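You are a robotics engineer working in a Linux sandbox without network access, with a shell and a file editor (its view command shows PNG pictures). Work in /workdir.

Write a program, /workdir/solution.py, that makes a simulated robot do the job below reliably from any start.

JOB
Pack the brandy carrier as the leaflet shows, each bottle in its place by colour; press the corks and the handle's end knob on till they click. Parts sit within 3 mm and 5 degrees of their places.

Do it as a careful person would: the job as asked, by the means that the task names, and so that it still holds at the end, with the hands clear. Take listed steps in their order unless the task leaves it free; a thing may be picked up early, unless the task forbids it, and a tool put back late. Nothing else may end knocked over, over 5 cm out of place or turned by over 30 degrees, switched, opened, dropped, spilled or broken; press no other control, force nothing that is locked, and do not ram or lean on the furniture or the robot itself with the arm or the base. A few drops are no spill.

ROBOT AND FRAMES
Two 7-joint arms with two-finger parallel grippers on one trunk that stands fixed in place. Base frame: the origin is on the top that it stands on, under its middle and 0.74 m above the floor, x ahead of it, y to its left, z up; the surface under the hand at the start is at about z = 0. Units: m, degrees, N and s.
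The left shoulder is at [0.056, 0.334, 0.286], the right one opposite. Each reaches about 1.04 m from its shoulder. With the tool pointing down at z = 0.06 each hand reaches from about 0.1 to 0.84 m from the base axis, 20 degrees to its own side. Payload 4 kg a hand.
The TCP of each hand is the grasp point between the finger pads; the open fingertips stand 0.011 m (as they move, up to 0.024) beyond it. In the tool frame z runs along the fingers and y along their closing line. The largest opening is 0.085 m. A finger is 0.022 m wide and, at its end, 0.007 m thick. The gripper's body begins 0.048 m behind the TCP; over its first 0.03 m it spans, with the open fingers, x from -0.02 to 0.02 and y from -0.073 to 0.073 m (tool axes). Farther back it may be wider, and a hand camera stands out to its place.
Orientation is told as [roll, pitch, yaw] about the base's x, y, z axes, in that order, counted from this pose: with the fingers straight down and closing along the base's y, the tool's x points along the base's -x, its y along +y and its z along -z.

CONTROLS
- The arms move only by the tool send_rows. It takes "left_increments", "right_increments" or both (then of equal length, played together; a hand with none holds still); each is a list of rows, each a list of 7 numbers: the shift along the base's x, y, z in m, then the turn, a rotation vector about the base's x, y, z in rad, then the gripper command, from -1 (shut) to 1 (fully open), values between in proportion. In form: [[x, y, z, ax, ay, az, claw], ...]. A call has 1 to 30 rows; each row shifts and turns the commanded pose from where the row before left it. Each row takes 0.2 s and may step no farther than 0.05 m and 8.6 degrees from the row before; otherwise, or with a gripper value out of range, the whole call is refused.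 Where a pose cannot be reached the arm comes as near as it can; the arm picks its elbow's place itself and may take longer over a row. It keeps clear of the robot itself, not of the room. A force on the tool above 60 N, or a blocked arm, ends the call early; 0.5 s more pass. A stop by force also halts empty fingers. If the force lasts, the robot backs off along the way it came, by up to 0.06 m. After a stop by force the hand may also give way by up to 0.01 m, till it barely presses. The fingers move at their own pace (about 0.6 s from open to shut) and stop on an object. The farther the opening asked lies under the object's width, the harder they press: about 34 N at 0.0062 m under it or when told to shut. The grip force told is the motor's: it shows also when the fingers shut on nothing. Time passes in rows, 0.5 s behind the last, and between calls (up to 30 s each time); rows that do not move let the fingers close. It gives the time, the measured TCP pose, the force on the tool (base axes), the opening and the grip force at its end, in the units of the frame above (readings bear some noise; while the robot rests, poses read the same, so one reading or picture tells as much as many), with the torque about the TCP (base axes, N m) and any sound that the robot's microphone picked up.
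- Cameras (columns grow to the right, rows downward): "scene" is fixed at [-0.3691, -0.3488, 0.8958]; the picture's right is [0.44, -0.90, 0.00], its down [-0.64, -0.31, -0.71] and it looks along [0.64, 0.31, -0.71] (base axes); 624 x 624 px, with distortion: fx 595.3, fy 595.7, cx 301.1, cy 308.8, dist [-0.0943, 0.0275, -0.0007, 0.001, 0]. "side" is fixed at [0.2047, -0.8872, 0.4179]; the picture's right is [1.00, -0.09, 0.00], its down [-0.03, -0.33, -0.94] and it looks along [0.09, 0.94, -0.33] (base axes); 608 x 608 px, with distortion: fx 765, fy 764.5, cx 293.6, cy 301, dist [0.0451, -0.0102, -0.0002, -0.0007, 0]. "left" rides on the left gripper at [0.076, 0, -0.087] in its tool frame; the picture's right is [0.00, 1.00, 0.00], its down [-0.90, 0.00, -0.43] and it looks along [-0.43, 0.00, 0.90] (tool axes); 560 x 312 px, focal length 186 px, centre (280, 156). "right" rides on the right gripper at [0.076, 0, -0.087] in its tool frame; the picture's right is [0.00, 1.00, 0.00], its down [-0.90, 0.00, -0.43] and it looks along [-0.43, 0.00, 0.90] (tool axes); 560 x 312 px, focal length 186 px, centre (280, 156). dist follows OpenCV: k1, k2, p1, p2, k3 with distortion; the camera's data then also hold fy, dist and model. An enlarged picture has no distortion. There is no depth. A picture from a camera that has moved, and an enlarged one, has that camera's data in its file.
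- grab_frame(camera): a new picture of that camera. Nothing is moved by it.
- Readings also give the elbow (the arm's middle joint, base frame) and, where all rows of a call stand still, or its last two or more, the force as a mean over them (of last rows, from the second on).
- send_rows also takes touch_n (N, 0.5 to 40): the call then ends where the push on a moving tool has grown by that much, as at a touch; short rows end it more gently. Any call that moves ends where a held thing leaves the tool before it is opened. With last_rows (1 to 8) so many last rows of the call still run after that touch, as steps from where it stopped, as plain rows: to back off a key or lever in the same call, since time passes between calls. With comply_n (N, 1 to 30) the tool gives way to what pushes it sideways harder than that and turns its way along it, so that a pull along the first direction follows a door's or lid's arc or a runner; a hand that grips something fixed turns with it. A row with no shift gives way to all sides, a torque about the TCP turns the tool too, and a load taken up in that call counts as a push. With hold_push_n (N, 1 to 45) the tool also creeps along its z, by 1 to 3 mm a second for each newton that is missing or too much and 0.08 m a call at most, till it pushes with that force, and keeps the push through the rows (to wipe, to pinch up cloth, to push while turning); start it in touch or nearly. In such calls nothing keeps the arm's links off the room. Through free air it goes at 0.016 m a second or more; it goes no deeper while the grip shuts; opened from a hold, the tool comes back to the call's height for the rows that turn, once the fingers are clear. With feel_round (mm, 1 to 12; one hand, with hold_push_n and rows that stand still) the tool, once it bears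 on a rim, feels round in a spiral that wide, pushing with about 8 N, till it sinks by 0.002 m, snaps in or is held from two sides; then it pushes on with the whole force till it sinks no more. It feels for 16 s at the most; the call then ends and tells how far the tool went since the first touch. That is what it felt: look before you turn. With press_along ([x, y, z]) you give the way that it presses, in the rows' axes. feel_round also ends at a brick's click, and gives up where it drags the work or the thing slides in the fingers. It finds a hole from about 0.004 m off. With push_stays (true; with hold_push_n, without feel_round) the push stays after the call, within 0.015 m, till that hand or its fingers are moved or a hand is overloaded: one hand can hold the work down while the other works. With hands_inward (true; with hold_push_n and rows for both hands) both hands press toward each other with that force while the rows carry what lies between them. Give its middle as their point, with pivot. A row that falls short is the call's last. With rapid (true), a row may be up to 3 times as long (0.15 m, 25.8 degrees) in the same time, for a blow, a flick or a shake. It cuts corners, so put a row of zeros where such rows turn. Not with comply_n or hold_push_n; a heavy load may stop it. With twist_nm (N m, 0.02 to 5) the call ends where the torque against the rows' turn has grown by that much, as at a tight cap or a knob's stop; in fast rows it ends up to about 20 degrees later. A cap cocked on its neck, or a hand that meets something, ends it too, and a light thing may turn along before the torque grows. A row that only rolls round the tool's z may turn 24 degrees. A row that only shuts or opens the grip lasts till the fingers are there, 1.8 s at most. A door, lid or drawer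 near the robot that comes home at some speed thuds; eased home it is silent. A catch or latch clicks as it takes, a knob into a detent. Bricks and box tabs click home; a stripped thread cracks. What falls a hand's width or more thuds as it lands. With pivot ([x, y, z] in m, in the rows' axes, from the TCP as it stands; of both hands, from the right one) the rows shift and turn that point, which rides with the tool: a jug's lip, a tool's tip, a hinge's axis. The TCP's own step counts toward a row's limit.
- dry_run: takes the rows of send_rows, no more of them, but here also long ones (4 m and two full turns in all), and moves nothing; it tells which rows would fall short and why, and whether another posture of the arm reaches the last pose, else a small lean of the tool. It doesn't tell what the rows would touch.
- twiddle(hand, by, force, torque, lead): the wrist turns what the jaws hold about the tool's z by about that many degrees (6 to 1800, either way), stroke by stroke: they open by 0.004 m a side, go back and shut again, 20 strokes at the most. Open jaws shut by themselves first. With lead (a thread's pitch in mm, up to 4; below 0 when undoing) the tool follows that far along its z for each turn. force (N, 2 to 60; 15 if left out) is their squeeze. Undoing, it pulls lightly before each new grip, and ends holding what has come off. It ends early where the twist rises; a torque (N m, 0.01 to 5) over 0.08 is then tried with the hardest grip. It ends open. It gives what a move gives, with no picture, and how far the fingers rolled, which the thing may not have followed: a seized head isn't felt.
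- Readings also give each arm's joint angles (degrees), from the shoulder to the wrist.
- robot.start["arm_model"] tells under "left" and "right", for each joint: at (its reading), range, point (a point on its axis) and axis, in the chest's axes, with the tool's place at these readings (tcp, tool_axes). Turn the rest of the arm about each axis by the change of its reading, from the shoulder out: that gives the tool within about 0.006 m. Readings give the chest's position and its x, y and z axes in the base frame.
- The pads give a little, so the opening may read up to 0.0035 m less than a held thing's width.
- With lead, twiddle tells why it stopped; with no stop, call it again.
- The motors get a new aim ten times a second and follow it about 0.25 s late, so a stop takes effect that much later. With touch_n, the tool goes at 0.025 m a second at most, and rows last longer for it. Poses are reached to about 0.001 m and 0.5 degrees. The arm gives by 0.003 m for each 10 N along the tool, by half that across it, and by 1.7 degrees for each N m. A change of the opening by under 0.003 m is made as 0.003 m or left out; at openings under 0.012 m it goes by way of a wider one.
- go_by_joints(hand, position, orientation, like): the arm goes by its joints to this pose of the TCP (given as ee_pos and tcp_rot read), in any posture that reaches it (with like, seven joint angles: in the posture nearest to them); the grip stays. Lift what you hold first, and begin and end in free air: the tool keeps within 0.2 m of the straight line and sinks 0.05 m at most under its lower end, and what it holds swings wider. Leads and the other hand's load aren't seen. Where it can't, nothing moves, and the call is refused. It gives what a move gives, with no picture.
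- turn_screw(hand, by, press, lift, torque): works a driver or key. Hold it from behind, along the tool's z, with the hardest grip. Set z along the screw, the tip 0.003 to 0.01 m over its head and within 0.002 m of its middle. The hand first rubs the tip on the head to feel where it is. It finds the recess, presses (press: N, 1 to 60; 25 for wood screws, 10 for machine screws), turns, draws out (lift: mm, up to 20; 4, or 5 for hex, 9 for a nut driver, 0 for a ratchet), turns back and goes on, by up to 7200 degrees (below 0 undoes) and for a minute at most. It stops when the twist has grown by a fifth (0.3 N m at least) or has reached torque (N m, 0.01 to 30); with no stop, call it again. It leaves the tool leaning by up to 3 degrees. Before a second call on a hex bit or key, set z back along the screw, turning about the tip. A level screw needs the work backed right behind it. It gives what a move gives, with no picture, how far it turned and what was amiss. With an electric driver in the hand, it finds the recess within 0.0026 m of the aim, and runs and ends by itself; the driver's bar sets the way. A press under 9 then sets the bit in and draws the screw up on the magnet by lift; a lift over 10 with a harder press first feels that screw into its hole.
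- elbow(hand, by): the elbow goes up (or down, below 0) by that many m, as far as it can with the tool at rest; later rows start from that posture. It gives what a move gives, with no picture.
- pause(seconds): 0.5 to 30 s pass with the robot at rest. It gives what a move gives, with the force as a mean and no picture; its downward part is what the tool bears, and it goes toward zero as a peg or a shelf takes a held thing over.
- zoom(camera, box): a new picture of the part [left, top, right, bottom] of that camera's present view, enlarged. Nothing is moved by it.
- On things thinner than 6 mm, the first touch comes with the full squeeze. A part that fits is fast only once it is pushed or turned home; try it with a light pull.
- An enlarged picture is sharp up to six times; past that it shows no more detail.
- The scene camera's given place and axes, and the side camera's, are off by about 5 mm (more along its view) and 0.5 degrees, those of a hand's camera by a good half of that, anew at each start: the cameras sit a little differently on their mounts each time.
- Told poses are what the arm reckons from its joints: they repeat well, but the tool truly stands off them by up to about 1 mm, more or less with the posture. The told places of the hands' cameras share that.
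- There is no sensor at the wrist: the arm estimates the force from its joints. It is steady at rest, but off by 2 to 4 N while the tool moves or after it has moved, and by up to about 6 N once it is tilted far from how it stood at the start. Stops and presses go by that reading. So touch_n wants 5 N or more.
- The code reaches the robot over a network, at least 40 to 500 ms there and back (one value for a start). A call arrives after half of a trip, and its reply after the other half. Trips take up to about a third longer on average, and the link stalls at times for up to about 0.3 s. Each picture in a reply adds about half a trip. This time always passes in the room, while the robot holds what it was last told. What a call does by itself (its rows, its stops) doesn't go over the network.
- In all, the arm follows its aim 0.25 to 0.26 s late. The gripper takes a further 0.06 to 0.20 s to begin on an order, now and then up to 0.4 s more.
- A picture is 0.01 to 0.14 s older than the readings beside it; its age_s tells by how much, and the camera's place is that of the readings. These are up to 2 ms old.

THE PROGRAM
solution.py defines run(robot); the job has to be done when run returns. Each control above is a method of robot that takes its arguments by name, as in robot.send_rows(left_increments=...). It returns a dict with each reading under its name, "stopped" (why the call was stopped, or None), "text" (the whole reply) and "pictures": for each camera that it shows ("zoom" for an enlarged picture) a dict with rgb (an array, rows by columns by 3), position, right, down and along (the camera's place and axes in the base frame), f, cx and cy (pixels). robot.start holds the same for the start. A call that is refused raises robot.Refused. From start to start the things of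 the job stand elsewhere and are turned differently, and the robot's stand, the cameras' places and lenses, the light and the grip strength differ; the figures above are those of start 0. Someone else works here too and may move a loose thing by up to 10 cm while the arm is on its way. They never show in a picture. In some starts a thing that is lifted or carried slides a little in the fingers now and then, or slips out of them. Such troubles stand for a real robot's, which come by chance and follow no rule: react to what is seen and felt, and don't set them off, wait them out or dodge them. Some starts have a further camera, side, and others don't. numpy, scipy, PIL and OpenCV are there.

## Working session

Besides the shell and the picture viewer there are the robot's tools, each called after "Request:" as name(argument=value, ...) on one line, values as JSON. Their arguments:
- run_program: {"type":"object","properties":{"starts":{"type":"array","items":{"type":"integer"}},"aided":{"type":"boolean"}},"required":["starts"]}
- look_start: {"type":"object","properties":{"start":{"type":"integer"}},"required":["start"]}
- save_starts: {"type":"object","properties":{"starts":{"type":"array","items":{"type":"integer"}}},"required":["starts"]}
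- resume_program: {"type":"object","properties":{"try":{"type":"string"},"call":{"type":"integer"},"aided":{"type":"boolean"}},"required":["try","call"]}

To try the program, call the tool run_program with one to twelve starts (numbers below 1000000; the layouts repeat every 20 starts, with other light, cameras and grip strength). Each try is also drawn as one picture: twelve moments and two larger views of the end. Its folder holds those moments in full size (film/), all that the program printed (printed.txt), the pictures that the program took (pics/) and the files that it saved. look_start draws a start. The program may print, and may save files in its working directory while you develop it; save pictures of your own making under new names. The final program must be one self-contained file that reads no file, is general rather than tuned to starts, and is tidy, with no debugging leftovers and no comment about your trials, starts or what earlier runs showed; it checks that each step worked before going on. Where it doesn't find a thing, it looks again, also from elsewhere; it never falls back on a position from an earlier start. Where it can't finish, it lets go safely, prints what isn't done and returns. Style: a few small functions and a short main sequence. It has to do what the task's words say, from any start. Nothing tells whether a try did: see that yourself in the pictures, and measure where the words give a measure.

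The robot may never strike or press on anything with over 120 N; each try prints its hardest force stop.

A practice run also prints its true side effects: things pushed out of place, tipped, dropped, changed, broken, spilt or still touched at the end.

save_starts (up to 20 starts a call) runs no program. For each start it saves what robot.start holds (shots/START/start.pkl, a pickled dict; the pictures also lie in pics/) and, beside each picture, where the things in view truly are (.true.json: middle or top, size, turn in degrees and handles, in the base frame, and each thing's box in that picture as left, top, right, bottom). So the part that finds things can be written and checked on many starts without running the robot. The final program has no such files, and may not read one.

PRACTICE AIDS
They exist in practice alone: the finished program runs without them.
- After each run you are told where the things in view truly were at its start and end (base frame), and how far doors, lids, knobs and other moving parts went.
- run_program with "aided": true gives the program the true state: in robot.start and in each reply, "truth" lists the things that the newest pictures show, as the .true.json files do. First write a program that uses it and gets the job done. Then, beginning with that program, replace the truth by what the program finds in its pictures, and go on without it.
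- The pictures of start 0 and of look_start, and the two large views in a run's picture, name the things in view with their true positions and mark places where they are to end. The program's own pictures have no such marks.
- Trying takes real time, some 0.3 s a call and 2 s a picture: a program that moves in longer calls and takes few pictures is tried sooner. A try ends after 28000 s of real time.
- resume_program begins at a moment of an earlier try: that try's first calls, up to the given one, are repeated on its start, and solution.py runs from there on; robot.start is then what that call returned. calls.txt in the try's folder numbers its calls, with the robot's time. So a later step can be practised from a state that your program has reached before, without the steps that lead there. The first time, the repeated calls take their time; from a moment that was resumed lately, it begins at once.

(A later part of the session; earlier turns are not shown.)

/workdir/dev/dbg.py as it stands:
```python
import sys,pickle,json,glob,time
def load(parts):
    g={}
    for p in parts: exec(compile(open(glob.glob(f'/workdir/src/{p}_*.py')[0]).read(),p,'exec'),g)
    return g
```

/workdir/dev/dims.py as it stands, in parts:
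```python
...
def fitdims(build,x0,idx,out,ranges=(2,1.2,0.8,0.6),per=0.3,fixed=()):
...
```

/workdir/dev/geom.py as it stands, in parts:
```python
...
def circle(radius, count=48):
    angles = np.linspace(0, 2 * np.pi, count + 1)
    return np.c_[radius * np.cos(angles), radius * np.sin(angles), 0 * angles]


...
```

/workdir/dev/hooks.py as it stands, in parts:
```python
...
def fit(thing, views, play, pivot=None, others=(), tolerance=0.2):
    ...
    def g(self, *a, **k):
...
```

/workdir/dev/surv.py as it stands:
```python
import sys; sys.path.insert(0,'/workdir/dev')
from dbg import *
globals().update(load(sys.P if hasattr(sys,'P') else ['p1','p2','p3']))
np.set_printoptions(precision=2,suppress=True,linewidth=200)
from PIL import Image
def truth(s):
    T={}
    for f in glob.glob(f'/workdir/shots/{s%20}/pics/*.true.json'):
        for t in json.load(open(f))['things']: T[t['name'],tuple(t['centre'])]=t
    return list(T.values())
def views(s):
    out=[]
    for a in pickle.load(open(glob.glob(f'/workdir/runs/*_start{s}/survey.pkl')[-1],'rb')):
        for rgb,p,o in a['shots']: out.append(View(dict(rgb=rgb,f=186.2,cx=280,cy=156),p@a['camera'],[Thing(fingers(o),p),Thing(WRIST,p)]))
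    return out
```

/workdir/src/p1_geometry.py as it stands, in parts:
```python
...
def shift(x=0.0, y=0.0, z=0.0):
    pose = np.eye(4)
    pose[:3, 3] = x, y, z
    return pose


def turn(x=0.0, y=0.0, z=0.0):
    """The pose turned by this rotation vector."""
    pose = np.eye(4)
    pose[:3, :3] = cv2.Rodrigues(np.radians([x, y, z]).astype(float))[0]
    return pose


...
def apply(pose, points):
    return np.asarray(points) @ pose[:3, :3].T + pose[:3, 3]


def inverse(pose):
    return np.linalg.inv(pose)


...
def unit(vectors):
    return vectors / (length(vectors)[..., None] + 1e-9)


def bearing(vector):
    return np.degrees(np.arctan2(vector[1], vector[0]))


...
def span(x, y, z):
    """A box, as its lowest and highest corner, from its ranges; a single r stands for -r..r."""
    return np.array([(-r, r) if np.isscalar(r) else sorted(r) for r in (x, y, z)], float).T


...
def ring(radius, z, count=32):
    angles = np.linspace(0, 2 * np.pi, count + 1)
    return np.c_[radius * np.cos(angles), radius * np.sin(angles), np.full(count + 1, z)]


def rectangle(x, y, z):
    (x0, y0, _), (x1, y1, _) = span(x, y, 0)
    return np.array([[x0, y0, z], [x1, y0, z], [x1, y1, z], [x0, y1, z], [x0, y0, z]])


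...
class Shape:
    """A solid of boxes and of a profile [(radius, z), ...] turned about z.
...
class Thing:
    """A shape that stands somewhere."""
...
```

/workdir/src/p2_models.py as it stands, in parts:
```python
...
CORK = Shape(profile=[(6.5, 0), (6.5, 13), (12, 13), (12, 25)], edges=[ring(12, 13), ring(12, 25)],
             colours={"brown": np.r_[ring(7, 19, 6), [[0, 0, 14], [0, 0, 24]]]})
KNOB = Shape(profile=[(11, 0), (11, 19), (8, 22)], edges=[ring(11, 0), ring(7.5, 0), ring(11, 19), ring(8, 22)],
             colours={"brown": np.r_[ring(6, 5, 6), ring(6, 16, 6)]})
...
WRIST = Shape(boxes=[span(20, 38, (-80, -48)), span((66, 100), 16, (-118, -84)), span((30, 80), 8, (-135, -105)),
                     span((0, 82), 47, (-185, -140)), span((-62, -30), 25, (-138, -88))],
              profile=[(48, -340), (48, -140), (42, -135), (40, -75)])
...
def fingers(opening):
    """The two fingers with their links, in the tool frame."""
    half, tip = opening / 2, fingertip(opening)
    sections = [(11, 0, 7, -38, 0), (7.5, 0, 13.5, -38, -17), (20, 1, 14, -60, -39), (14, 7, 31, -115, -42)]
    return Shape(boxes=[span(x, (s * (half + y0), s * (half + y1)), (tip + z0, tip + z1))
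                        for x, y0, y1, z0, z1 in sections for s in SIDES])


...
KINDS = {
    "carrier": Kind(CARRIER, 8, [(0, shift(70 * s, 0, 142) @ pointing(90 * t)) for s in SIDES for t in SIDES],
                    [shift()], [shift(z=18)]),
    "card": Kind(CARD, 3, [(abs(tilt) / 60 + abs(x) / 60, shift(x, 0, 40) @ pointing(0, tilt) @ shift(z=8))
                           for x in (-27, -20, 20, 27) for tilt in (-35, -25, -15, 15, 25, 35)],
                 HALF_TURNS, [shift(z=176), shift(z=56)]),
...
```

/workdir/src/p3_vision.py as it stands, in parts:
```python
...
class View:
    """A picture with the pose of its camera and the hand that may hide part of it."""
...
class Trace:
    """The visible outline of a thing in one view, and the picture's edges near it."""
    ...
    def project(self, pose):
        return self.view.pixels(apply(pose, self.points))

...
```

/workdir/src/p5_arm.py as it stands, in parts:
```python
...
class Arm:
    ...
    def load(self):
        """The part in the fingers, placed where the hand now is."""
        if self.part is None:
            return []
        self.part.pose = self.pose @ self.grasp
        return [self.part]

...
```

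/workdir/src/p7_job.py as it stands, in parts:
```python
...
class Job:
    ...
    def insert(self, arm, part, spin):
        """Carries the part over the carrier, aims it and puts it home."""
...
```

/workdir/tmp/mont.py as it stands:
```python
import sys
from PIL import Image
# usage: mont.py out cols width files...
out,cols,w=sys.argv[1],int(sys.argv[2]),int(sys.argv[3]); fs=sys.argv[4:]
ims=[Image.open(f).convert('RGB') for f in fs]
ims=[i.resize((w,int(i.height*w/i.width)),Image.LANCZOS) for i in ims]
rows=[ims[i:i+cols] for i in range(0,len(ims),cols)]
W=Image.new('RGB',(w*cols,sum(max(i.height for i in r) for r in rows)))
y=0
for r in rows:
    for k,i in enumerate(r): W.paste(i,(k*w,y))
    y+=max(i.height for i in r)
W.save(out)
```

View /workdir/tmp/m.png

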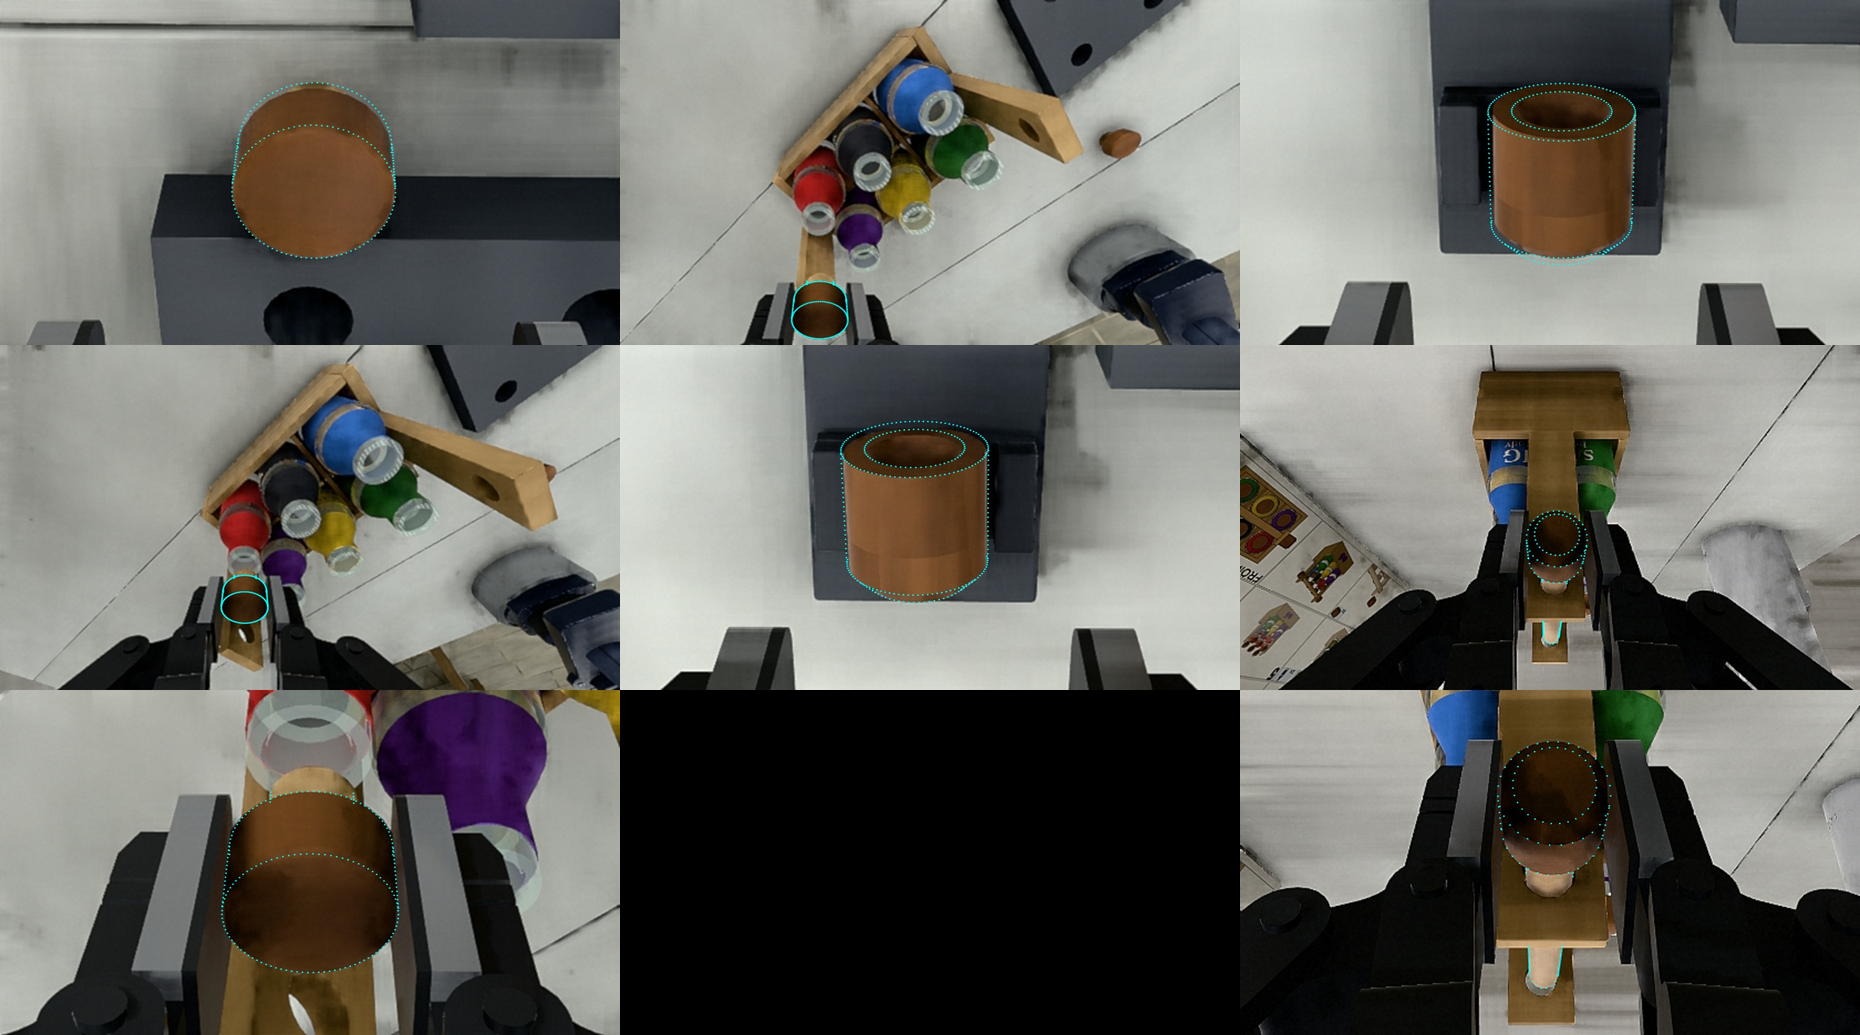

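```bash
cd /workdir && cat > dev/fits.py <<'EOF'
import sys; sys.P=getattr(sys,'P',['p1','p2','p3','p4','p5','p6','p7'])
sys.path.insert(0,'/workdir/dev')
from surv import *
def mkviews(vs):
    out=[]
    for png,pose,f,c,hand in vs:
        h=[]
        for y0,hp in hand:
            h=[Thing(fingers(2*(-y0-7)),hp),Thing(WRIST,hp)]
        out.append(View(dict(rgb=cv2.imdecode(png,1),f=f,cx=c[0]+.5,cy=c[1]+.5),pose,h))
    return out
def loadfit(run,n):
    d=pickle.load(open(f'/workdir/runs/{run}/fit{n:03d}.pkl','rb')); d['views']=mkviews(d['views']); return d
def overlay(views,thing,others=(),k=2):
    ims=[]
    for v in views:
        im=cv2.resize(v.rgb,None,fx=k,fy=k,interpolation=cv2.INTER_CUBIC); tr=Trace(v,thing,others)
        for x,y in (tr.project(thing.pose)+.5)*k-.5: cv2.circle(im,(int(x*16),int(y*16)),14,(0,255,255),-1,cv2.LINE_AA,4)
        ims.append(im[...,::-1])
    return ims
EOF
python3 - <<'EOF'
import sys; sys.path.insert(0,'/workdir/dev')
from fits import *
R='010_start4'
for n in (91,93):
    d=loadfit(R,n); print(n,d['views'][0].focal,d['views'][0].pose[:3,3])
    for z in (26,22,19):
        p=d['pose'].copy(); ray=unit(p[:3,3]-d['views'][0].pose[:3,3]); p[:3,3]+=ray*(z-p[2,3])/ray[2]
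        q,s=fit(Thing(KNOB,p),d['views'],np.array((5,5,5,0,0,2)),shift(*p[:3,3])); print(z,q[:3,3],round(s,2))
cv2.imwrite('tmp/a.png',overlay(d['views'],Thing(KNOB,q))[0])
for n,m in ((48,53),(54,59),(60,65),(66,71)):
    d=loadfit(R,n); p=d['pose']
    q,s=fit(Thing(CORK,p),d['views'],np.array((8,8,8,0,0,0)),shift(*p[:3,3])); print('hover',n,p[:3,3],q[:3,3],round(s,2))
    d=loadfit(R,m); print('   inhand',(inverse(d['pivot'])@d['pose'])[:3,3],d['views'][1].focal)
print(inverse(KINDS['cork'].holds[1][1])[:3,3],inverse(KINDS['cork'].holds[2][1])[:3,3])
EOF
grep -n "cork" dev/dims*.py | head
```

```text
91 993.2 [ 498.23 -110.37  176.66]
26 [498.78 -44.28  20.39] 0.93
22 [498.78 -44.22  20.28] 0.93
19 [498.78 -44.18  20.2 ] 0.93
93 1001.8 [ 497.93 -110.37  177.86]
26 [502.34 -46.47  23.25] 0.69
22 [502.29 -44.82  20.69] 0.73
19 [502.29 -44.75  20.56] 0.73
hover 48 [345.76 -40.39  -1.62] [343.6  -40.37  -4.28] 0.66
   inhand [-0.51 -0.19 40.18] 841.0
hover 54 [ 383.05 -242.45   -0.74] [ 382.57 -242.61   -1.37] 0.74
   inhand [ 0.38  0.3  38.51] 834.3
hover 60 [435.98  69.06  -1.76] [434.85  69.37  -3.28] 0.75
   inhand [ 0.38 -0.14 40.49] 834.3
hover 66 [ 162.44 -196.14   -1.17] [ 161.71 -195.95   -3.64] 0.69
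   inhand [ 1.64 -0.16 39.8 ] 827.7
[ 3.3  -0.   36.21] [-3.3  -0.   36.21]
dev/dims2.py:4:def cork(x,y,z,rs,hs,rh,hc,rt): return turned([(rs,0),(rs,hs),(rh,hs),(rh,hc),(rt,hc+0.001)]),shift(x,y,z)
dev/dims2.py:5:fitdims(cork,dict(x=381,y=-269,z=1.5,rs=6.3,hs=13,rh=12,hc=24,rt=11),[17,18,19],'k',ranges=(2.5,2,1.5,1,0.6,0.4))
```

View /workdir/tmp/a.png

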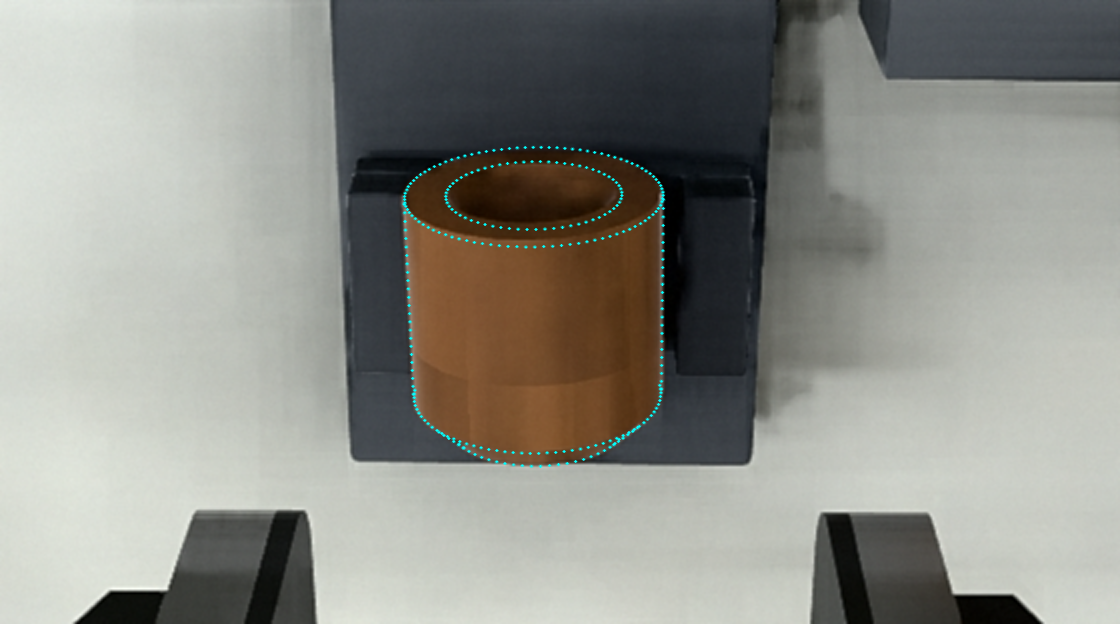

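```bash
cd /workdir && cat dev/dims2.py dev/dims3.py | cut -c1-260; sed -n 1,45p dev/dims.py | cut -c1-220
```

```text
from dims import *
def turned(prof,rings=()):
    return Shape(profile=prof,edges=[apply(shift(z=z),circle(r,32)) for r,z in list(prof)+list(rings)])
def cork(x,y,z,rs,hs,rh,hc,rt): return turned([(rs,0),(rs,hs),(rh,hs),(rh,hc),(rt,hc+0.001)]),shift(x,y,z)
fitdims(cork,dict(x=381,y=-269,z=1.5,rs=6.3,hs=13,rh=12,hc=24,rt=11),[17,18,19],'k',ranges=(2.5,2,1.5,1,0.6,0.4))
def knob(x,y,z,r,l,c,rt,rm): return turned([(r,0),(r,l-abs(c)-1e-5),(rt,l)],[(rm,0)]),shift(x,y,z)@turn(x=-90)
fitdims(knob,dict(x=501,y=-122,z=27,r=11,l=24,c=3,rt=8,rm=7.5),[10,11,12,13],'n',ranges=(3,2.5,2,1.5,1,0.6,0.4))
def rod(x,y,z,yaw,r,rk,lk,c,rt,L,tc,tr): return turned([(rt,0),(rk,abs(c)+1e-5),(rk,lk),(r,lk),(r,L-abs(tc)-1e-5),(tr,L)]),shift(x,y,z)@turn(z=yaw*1000)@turn(x=-90)
fitdims(rod,dict(x=501,y=-340.5,z=27,yaw=0.5,r=6,rk=11,lk=20,c=2,rt=9,L=181,tc=2,tr=4.5),[8,9,14,15,16],'r',ranges=(3,2.5,2,1.5,1,0.6))
def cards(x,y,z,yaw,l,t,gap,X,Y,H):
    b=[span(l,(s*gap-t,s*gap+t),(0,0.054)) for s in(-1,1)]+[span(X,Y,(0,H))]; e=[rectangle(X,Y,H),rectangle(X,Y,0)]
    for s in(-1,1): e+=[rectangle(l,(s*gap-t,s*gap+t),0.054),*uprights(l,(s*gap-t,s*gap+t),(H,0.054))]
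    return Shape(b,edges=e),shift(x,y,z)@turn(z=yaw*1000)
fitdims(cards,dict(x=420,y=-150,z=1.5,yaw=0.5,l=43,t=1.5,gap=25,X=51,Y=45,H=20),[8,9,15],'d',ranges=(3,2.5,2,1.5,1,0.6))
def bottle(x,y,z,r,hb,hn,rn,hl,rl,ri): return turned([(r,0),(r,hb),(rn,hn),(rn,min(hl,0.1175)),(rl,min(hl,0.1175)),(rl,0.118)],[(ri,0.118)]),shift(x,y,z)
fitdims(bottle,dict(x=439,y=121,z=1.5,r=20,hb=76,hn=95,rn=9.5,hl=112,rl=10.5,ri=7.5),[29,30,31,24],'b',ranges=(3,2.5,2,1.5,1,0.6))
from dims import *
import cal3,dims
def turned(prof,rings=()):
    return Shape(profile=prof,edges=[apply(shift(z=z),circle(r,32)) for r,z in list(prof)+list(rings)])
def knob(x,y,z,r,l,c,rt,rm): return turned([(r,0),(r,l-abs(c)-1e-5),(rt,l)],[(rm,0)]),shift(x,y,z)@turn(x=-90)
fitdims(knob,dict(x=501,y=-97,z=27,r=11,l=20,c=3,rt=9,rm=7.5),[10,11,12,13],'n',ranges=(3,2.5,2,1.5,1,0.6,0.4))
import sys,pickle; sys.path.insert(0,'/workdir/dev')
from geom import *
import cal2
from PIL import Image
np.set_printoptions(precision=2,suppress=True,linewidth=200)
X=cal2.calib(0.5,False); ALL=cal2.ALL
class V:
    def __init__(s,c,x=X):
        p,R=cal2.campose(c,x); s.pose=np.eye(4); s.pose[:3,:3]=R; s.pose[:3,3]=p; s.f=c['f']; s.c=np.array([c['cx'],c['cy']])-0.5; s.rgb=c['rgb']
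        s.lab=cv2.GaussianBlur(cv2.cvtColor(c['rgb'].astype(np.float32)/255,cv2.COLOR_RGB2Lab),(0,0),0.8)
    def px(s,P):
        q=apply(inverse(s.pose),P); return s.c+s.f*q[...,:2]/q[...,2:]
def samples(shape,pose,v,counts=None):
    seg=shape.outline(apply(inverse(pose),v.pose[:3,3]))
    if counts is None: counts=np.ceil(np.linalg.norm(seg[:,1]-seg[:,0],axis=1)/0.002).astype(int)
    i=np.repeat(np.arange(len(seg)),counts); t=np.concatenate([(np.arange(c)+.5)/c for c in counts])[:,None]
    return seg[i,0]*(1-t)+seg[i,1]*t,seg[i,1]-seg[i,0],counts
def visible(shape,pose,v,P):
    e=apply(inverse(pose),v.pose[:3,3]); d=e-P; d/=np.linalg.norm(d,axis=1)[:,None]
    return shape.distance(P[:,None]+d[:,None]*np.arange(0.001,0.15,0.0015)[:,None]).min(1)>-0.0002
def fitdims(build,x0,idx,out,ranges=(2,1.2,0.8,0.6),per=0.3,fixed=()):
    names=list(x0); x=np.array([x0[k] for k in names],float); x00=x.copy(); views=[V(ALL[i]) for i in idx]; n=len(x); x=np.r_[x,np.zeros(3*len(views))]
    def model(x,k):
        sh,pose=build(**dict(zip(names,x[:n]/1000))); return sh,shift(*x[n+3*k:n+3*k+3]/1000)@pose
    for rg in ranges:
        obs=[]
        for k,v in enumerate(views):
            sh,pose=model(x,k); P,T,cnt=samples(sh,pose,v); ok=visible(sh,pose,v,P)
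            W=apply(pose,P); u=v.px(W); tt=v.px(apply(pose,P+T*0.01))-u; nn=tt[:,::-1]*[1,-1]; nn/=np.linalg.norm(nn,axis=1)[:,None]+1e-12
            mm=np.linalg.norm(W-v.pose[:3,3],axis=1)*1000/v.f; K=int(rg/mm.mean())+2
            g=u[:,None]+nn[:,None]*np.arange(-K-1,K+2)[:,None]; ok&=(g.min((1,2))>0)&(g[...,0].max(1)<v.rgb.shape[1]-1)&(g[...,1].max(1)<v.rgb.shape[0]-1)
            s=cv2.remap(v.lab,g[...,0].astype(np.float32),g[...,1].astype(np.float32),cv2.INTER_LINEAR); G=np.linalg.norm(s[:,2:]-s[:,:-2],axis=2)
            j=np.argmax(G,1); ok&=(j>0)&(j<2*K)&(G.max(1)>2.5); j=np.clip(j,1,2*K-1); r=np.arange(len(j)); a,b,c=G[r,j-1],G[r,j],G[r,j+1]
            obs.append((cnt,ok,u+nn*(j-K+0.5*(a-c)/(a-2*b+c-1e-9))[:,None],nn,mm))
        def res(x):
            o=[]
            for k,(v,(cnt,ok,tg,nn,mm)) in enumerate(zip(views,obs)):
                sh,pose=model(x,k); P,_,_=samples(sh,pose,v,cnt); o.append((((v.px(apply(pose,P))-tg)*nn).sum(1)*mm)[ok])
            return np.r_[np.concatenate(o),x[n:]*0.3/per,(x[:n]-x00)*[100 if k in fixed else 0.2 for k in names]]
        r=least_squares(lambda d:res(x+d),0*x,loss="soft_l1",f_scale=0.15,max_nfev=15,bounds=(-0.7,0.7)); x=x+r.x
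    print({k:round(float(a),2) for k,a in zip(names,x)},'med',np.median(np.abs(r.fun)).round(3)); print(x[n:].reshape(-1,3).T)
    fs=[]
    for k,v in enumerate(views):
        sh,pose=model(x,k); P,_,_=samples(sh,pose,v); u=v.px(apply(pose,P[visible(sh,pose,v,P)])); im=cv2.resize(v.rgb,None,fx=2,fy=2,interpolation=cv2.INTER_CUBIC)
        for a in u: cv2.circle(im,(int(a[0]*2+1),int(a[1]*2+1)),1,(0,255,255),-1)
```

```bash
cd /workdir/dev && cat > dims5.py <<'EOF'
from dims import *
def turned(prof,rings=()):
    return Shape(profile=prof,edges=[apply(shift(z=z),circle(r,32)) for r,z in list(prof)+list(rings)])
def cork(x,y,z,rs,hs,rh): return turned([(rs,0),(rs,hs),(rh,hs),(rh,0.025)]),shift(x,y,z)
fitdims(cork,dict(x=381,y=-269,z=1.5,rs=6.3,hs=13,rh=12),[17,18,19],'k',ranges=(2,1.5,1,0.6,0.4))
def knob(x,y,z,r,l,c,rt,rm): return turned([(r,0),(r,l-abs(c)-1e-5),(rt,l)],[(rm,0)]),shift(x,y,z)@turn(x=-90)
fitdims(knob,dict(x=501,y=-95,z=24,r=11,l=21,c=3,rt=8,rm=7.2),[10,11,12,13],'n',ranges=(3,2.5,2,1.5,1,0.6,0.4))
def cheeks(x,y,z,xi,xo,l):
    b=[span((s*xi,s*xo),(0,l),(-0.008,0)) for s in(-1,1)]
    return Shape(b,edges=[rectangle((s*xi,s*xo),(0,l),0) for s in(-1,1)]),shift(x,y,z)
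fitdims(cheeks,dict(x=501,y=-94,z=20,xi=11.5,xo=17.5,l=17),[10,11,12,13],'c',ranges=(2.5,2,1.5,1,0.6,0.4))
EOF
python3 dims5.py; cd ..; python3 tmp/mont.py tmp/m.png 2 900 tmp/n0.png tmp/n1.png tmp/c2.png tmp/c3.png
```

```text
{'x': 380.37, 'y': -269.38, 'z': 0.12, 'rs': 4.42, 'hs': 14.46, 'rh': 11.9} med 0.04
[[ 0.2  -0.25 -0.01]
 [-0.09 -0.    0.08]
 [-0.08  0.15 -0.07]]
{'x': 497.77, 'y': -95.9, 'z': 24.7, 'r': 10.86, 'l': 21.74, 'c': 2.9, 'rt': 7.92, 'rm': 10.83} med 0.045
[[-0.35  0.11 -0.36  4.71]
 [-0.31  0.17 -0.73  0.63]
 [-0.01 -0.75 -0.5   1.61]]
{'x': 499.52, 'y': -93.44, 'z': 16.77, 'xi': 11.58, 'xo': 18.61, 'l': 17.82} med 0.142
[[ 0.16 -0.03  0.04 -0.77]
 [-0.11 -0.03  0.01  0.2 ]
 [ 0.11 -0.24  0.13 -0.1 ]]
```

View /workdir/tmp/m.png

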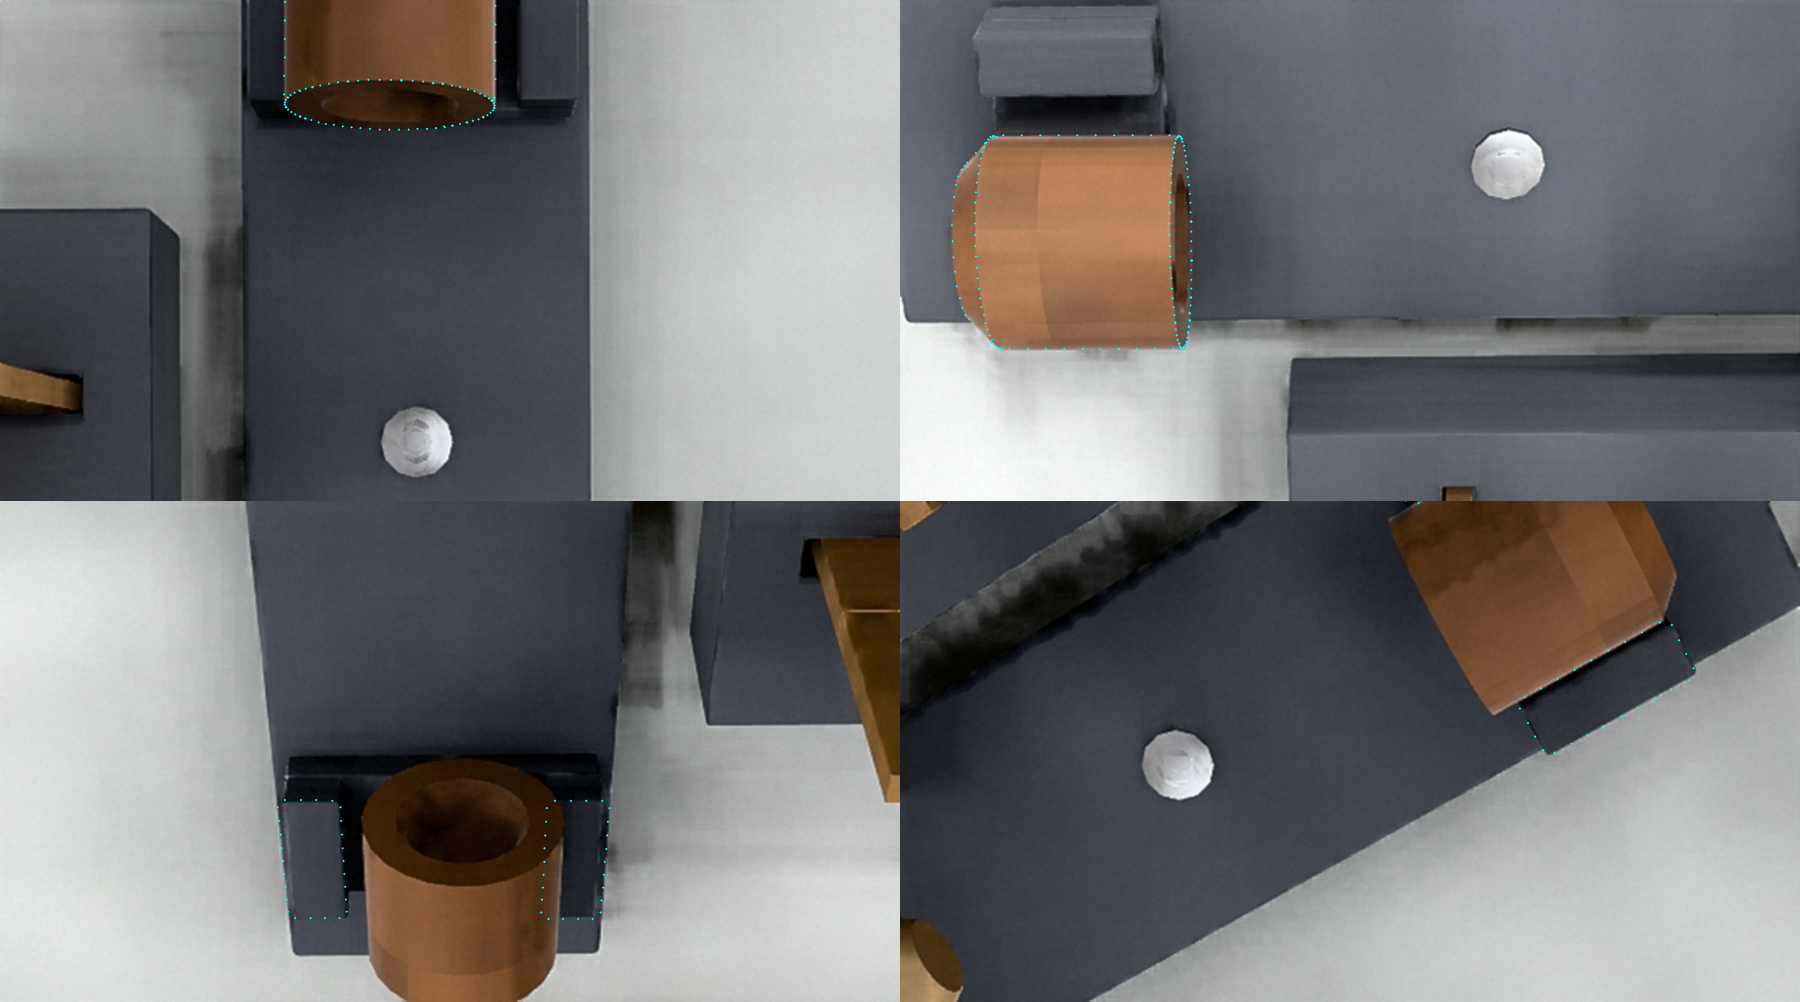

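```bash
cd /workdir; python3 - <<'EOF'
import sys; sys.path.insert(0,'/workdir/dev')
from fits import *
import glob
ims=[cv2.resize(cv2.imread(f'tmp/k{i}.png'),(840,468)) for i in range(3)]
d=loadfit('010_start4',59); ims.append(cv2.resize(d['views'][1].rgb[...,::-1],(840,468),interpolation=cv2.INTER_CUBIC))
cv2.imwrite('tmp/m.png',np.vstack([np.hstack(ims[:2]),np.hstack(ims[2:])]))
EOF
ls runs/009_start1/film | head -20
```

```text
00_0s.png
01_31s.png
02_49s.png
03_73s.png
04_103s.png
05_129s.png
06_163s.png
07_197s.png
08_248s.png
09_318s.png
10_384s.png
11_472s.png
```

View /workdir/tmp/m.png

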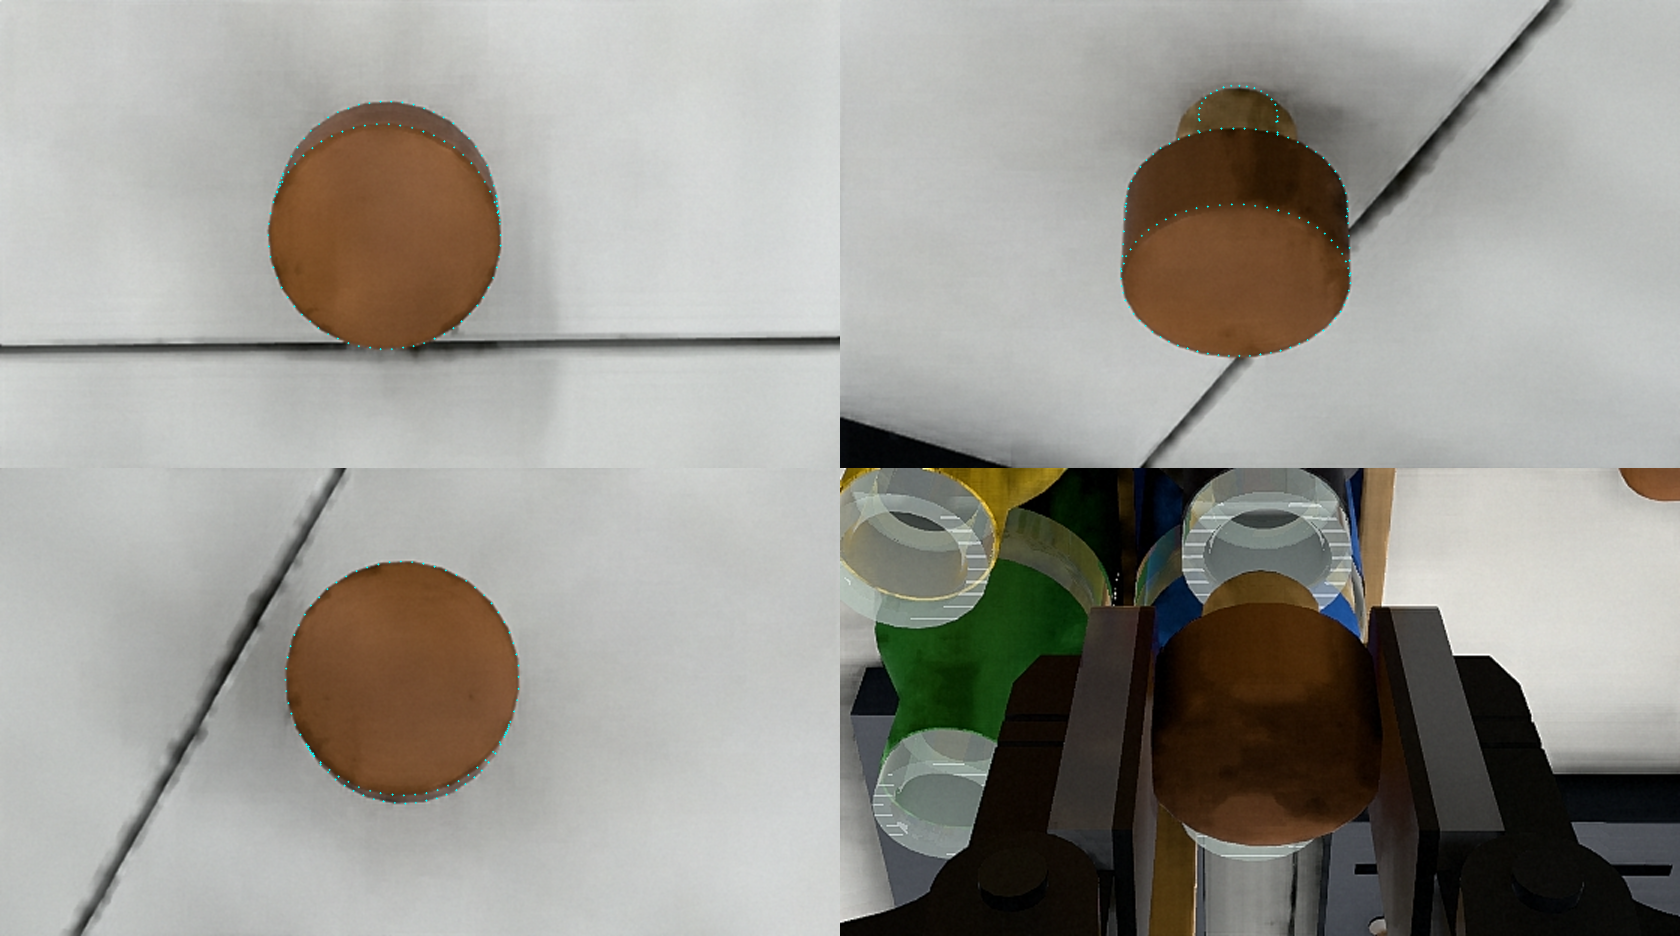

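```bash
cd /workdir; grep -E "touch_n': 7} -> .* 3[0-9]\.[0-9]?\] " runs/010_start4/log.txt | cut -c1-70; python3 - <<'EOF'
import sys; sys.path.insert(0,'/workdir/dev')
from fits import *
R='010_start4'
for r,hs,stem in ((11.9,14.5,0),(11.9,15,0),(11.9,15,1),(12,15,1),(11.8,15,1)):
    C=Shape(profile=[(4.5,0),(6.8,4),(7,hs),(r,hs),(r,25)],edges=[ring(r,hs),ring(r,25)]+[ring(4.5,0,16)]*stem)
    hv=[];ih=[]
    for n in (48,54,60,66,72,78):
        d=loadfit(R,n); p=d['pose']
        q,s=fit(Thing(C,p),d['views'],np.array((8,8,8,0,0,0)),shift(*p[:3,3])); hv.append((q[2,3],s))
        d=loadfit(R,n+5); p=d['pose']
        q,s=fit(Thing(C,p),d['views'],np.array((6,.6,6,.6,3,.6)),d['pivot']); g=inverse(d['pivot'])@q; ih.append((*g[[0,2],3],bearing([-g[2,2],g[0,2]]),s))
    print(r,hs,stem); print(np.array(hv).T); print(np.array(ih).T)
EOF
```

```text
  563.9 l n1 {'touch_n': 7} -> [348.7 -40.8  34.1] h0.1 t-10.1 err[-0.
  649.5 l n1 {'touch_n': 7} -> [438.6  67.9  35.2] h-15.3 t-10.2 err[-
  679.7 l n1 {'touch_n': 7} -> [ 164.7 -196.3   34.9] h-15.1 t-10.3 er
  713.3 l n1 {'touch_n': 7} -> [163.8 -41.4  34.4] h-75.3 t-0.2 err[ 0
  755.5 r n1 {'touch_n': 7} -> [ 255.9 -233.6   33.9] h29.8 t-20.3 err
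11.9 14.5 0
[[-1.74  0.08 -2.08 -2.21 -2.35  0.31]
 [ 0.9   0.88  0.93  0.89  0.97  0.86]]
[[  2.13   3.62   2.42   3.89  -1.81   5.85]
 [ 37.35  34.85  38.4   37.32  37.83  33.41]
 [ -9.9  -10.02 -10.03 -10.03   1.92 -17.31]
 [  0.64   0.58   0.62   0.57   0.64   0.6 ]]
11.9 15 0
[[-1.11  0.5  -1.67 -1.83 -1.98  0.76]
 [ 0.88  0.86  0.93  0.9   0.95  0.85]]
[[  2.39   3.87   2.68   4.18  -1.38   6.54]
 [ 36.88  34.31  38.01  36.74  37.29  32.54]
 [ -8.81  -8.85  -9.18  -8.88   2.3  -16.64]
 [  0.56   0.64   0.56   0.51   0.62   0.65]]
11.9 15 1
[[-1.07  0.51 -1.66 -1.8  -1.98  0.7 ]
 [ 0.87  0.86  0.94  0.9   0.95  0.84]]
[[  2.28   3.71   2.5    4.08  -1.73   5.93]
 [ 36.95  34.43  38.08  36.81  37.46  33.14]
 [ -8.62  -8.6   -8.83  -8.77   2.93 -16.03]
 [  0.58   0.65   0.61   0.55   0.63   0.62]]
12 15 1
[[-2.02 -0.43 -2.56 -2.7  -3.11 -0.07]
 [ 0.85  0.86  0.93  0.89  0.96  0.86]]
[[  1.98   3.52   2.19   3.79  -2.33   5.9 ]
 [ 37.46  34.8   38.63  37.37  38.19  33.3 ]
 [ -8.87  -8.93  -9.15  -9.1    3.05 -16.39]
 [  0.57   0.67   0.58   0.52   0.62   0.67]]
11.8 15 1
[[-0.16  1.43 -0.74 -0.92 -0.83  1.48]
 [ 0.88  0.87  0.94  0.9   0.95  0.82]]
[[  2.59   3.91   2.85   4.34  -1.17   6.06]
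 [ 36.41  34.04  37.45  36.35  36.73  32.85]
 [ -8.35  -8.31  -8.51  -8.52   2.89 -15.7 ]
 [  0.62   0.64   0.62   0.58   0.63   0.62]]
```

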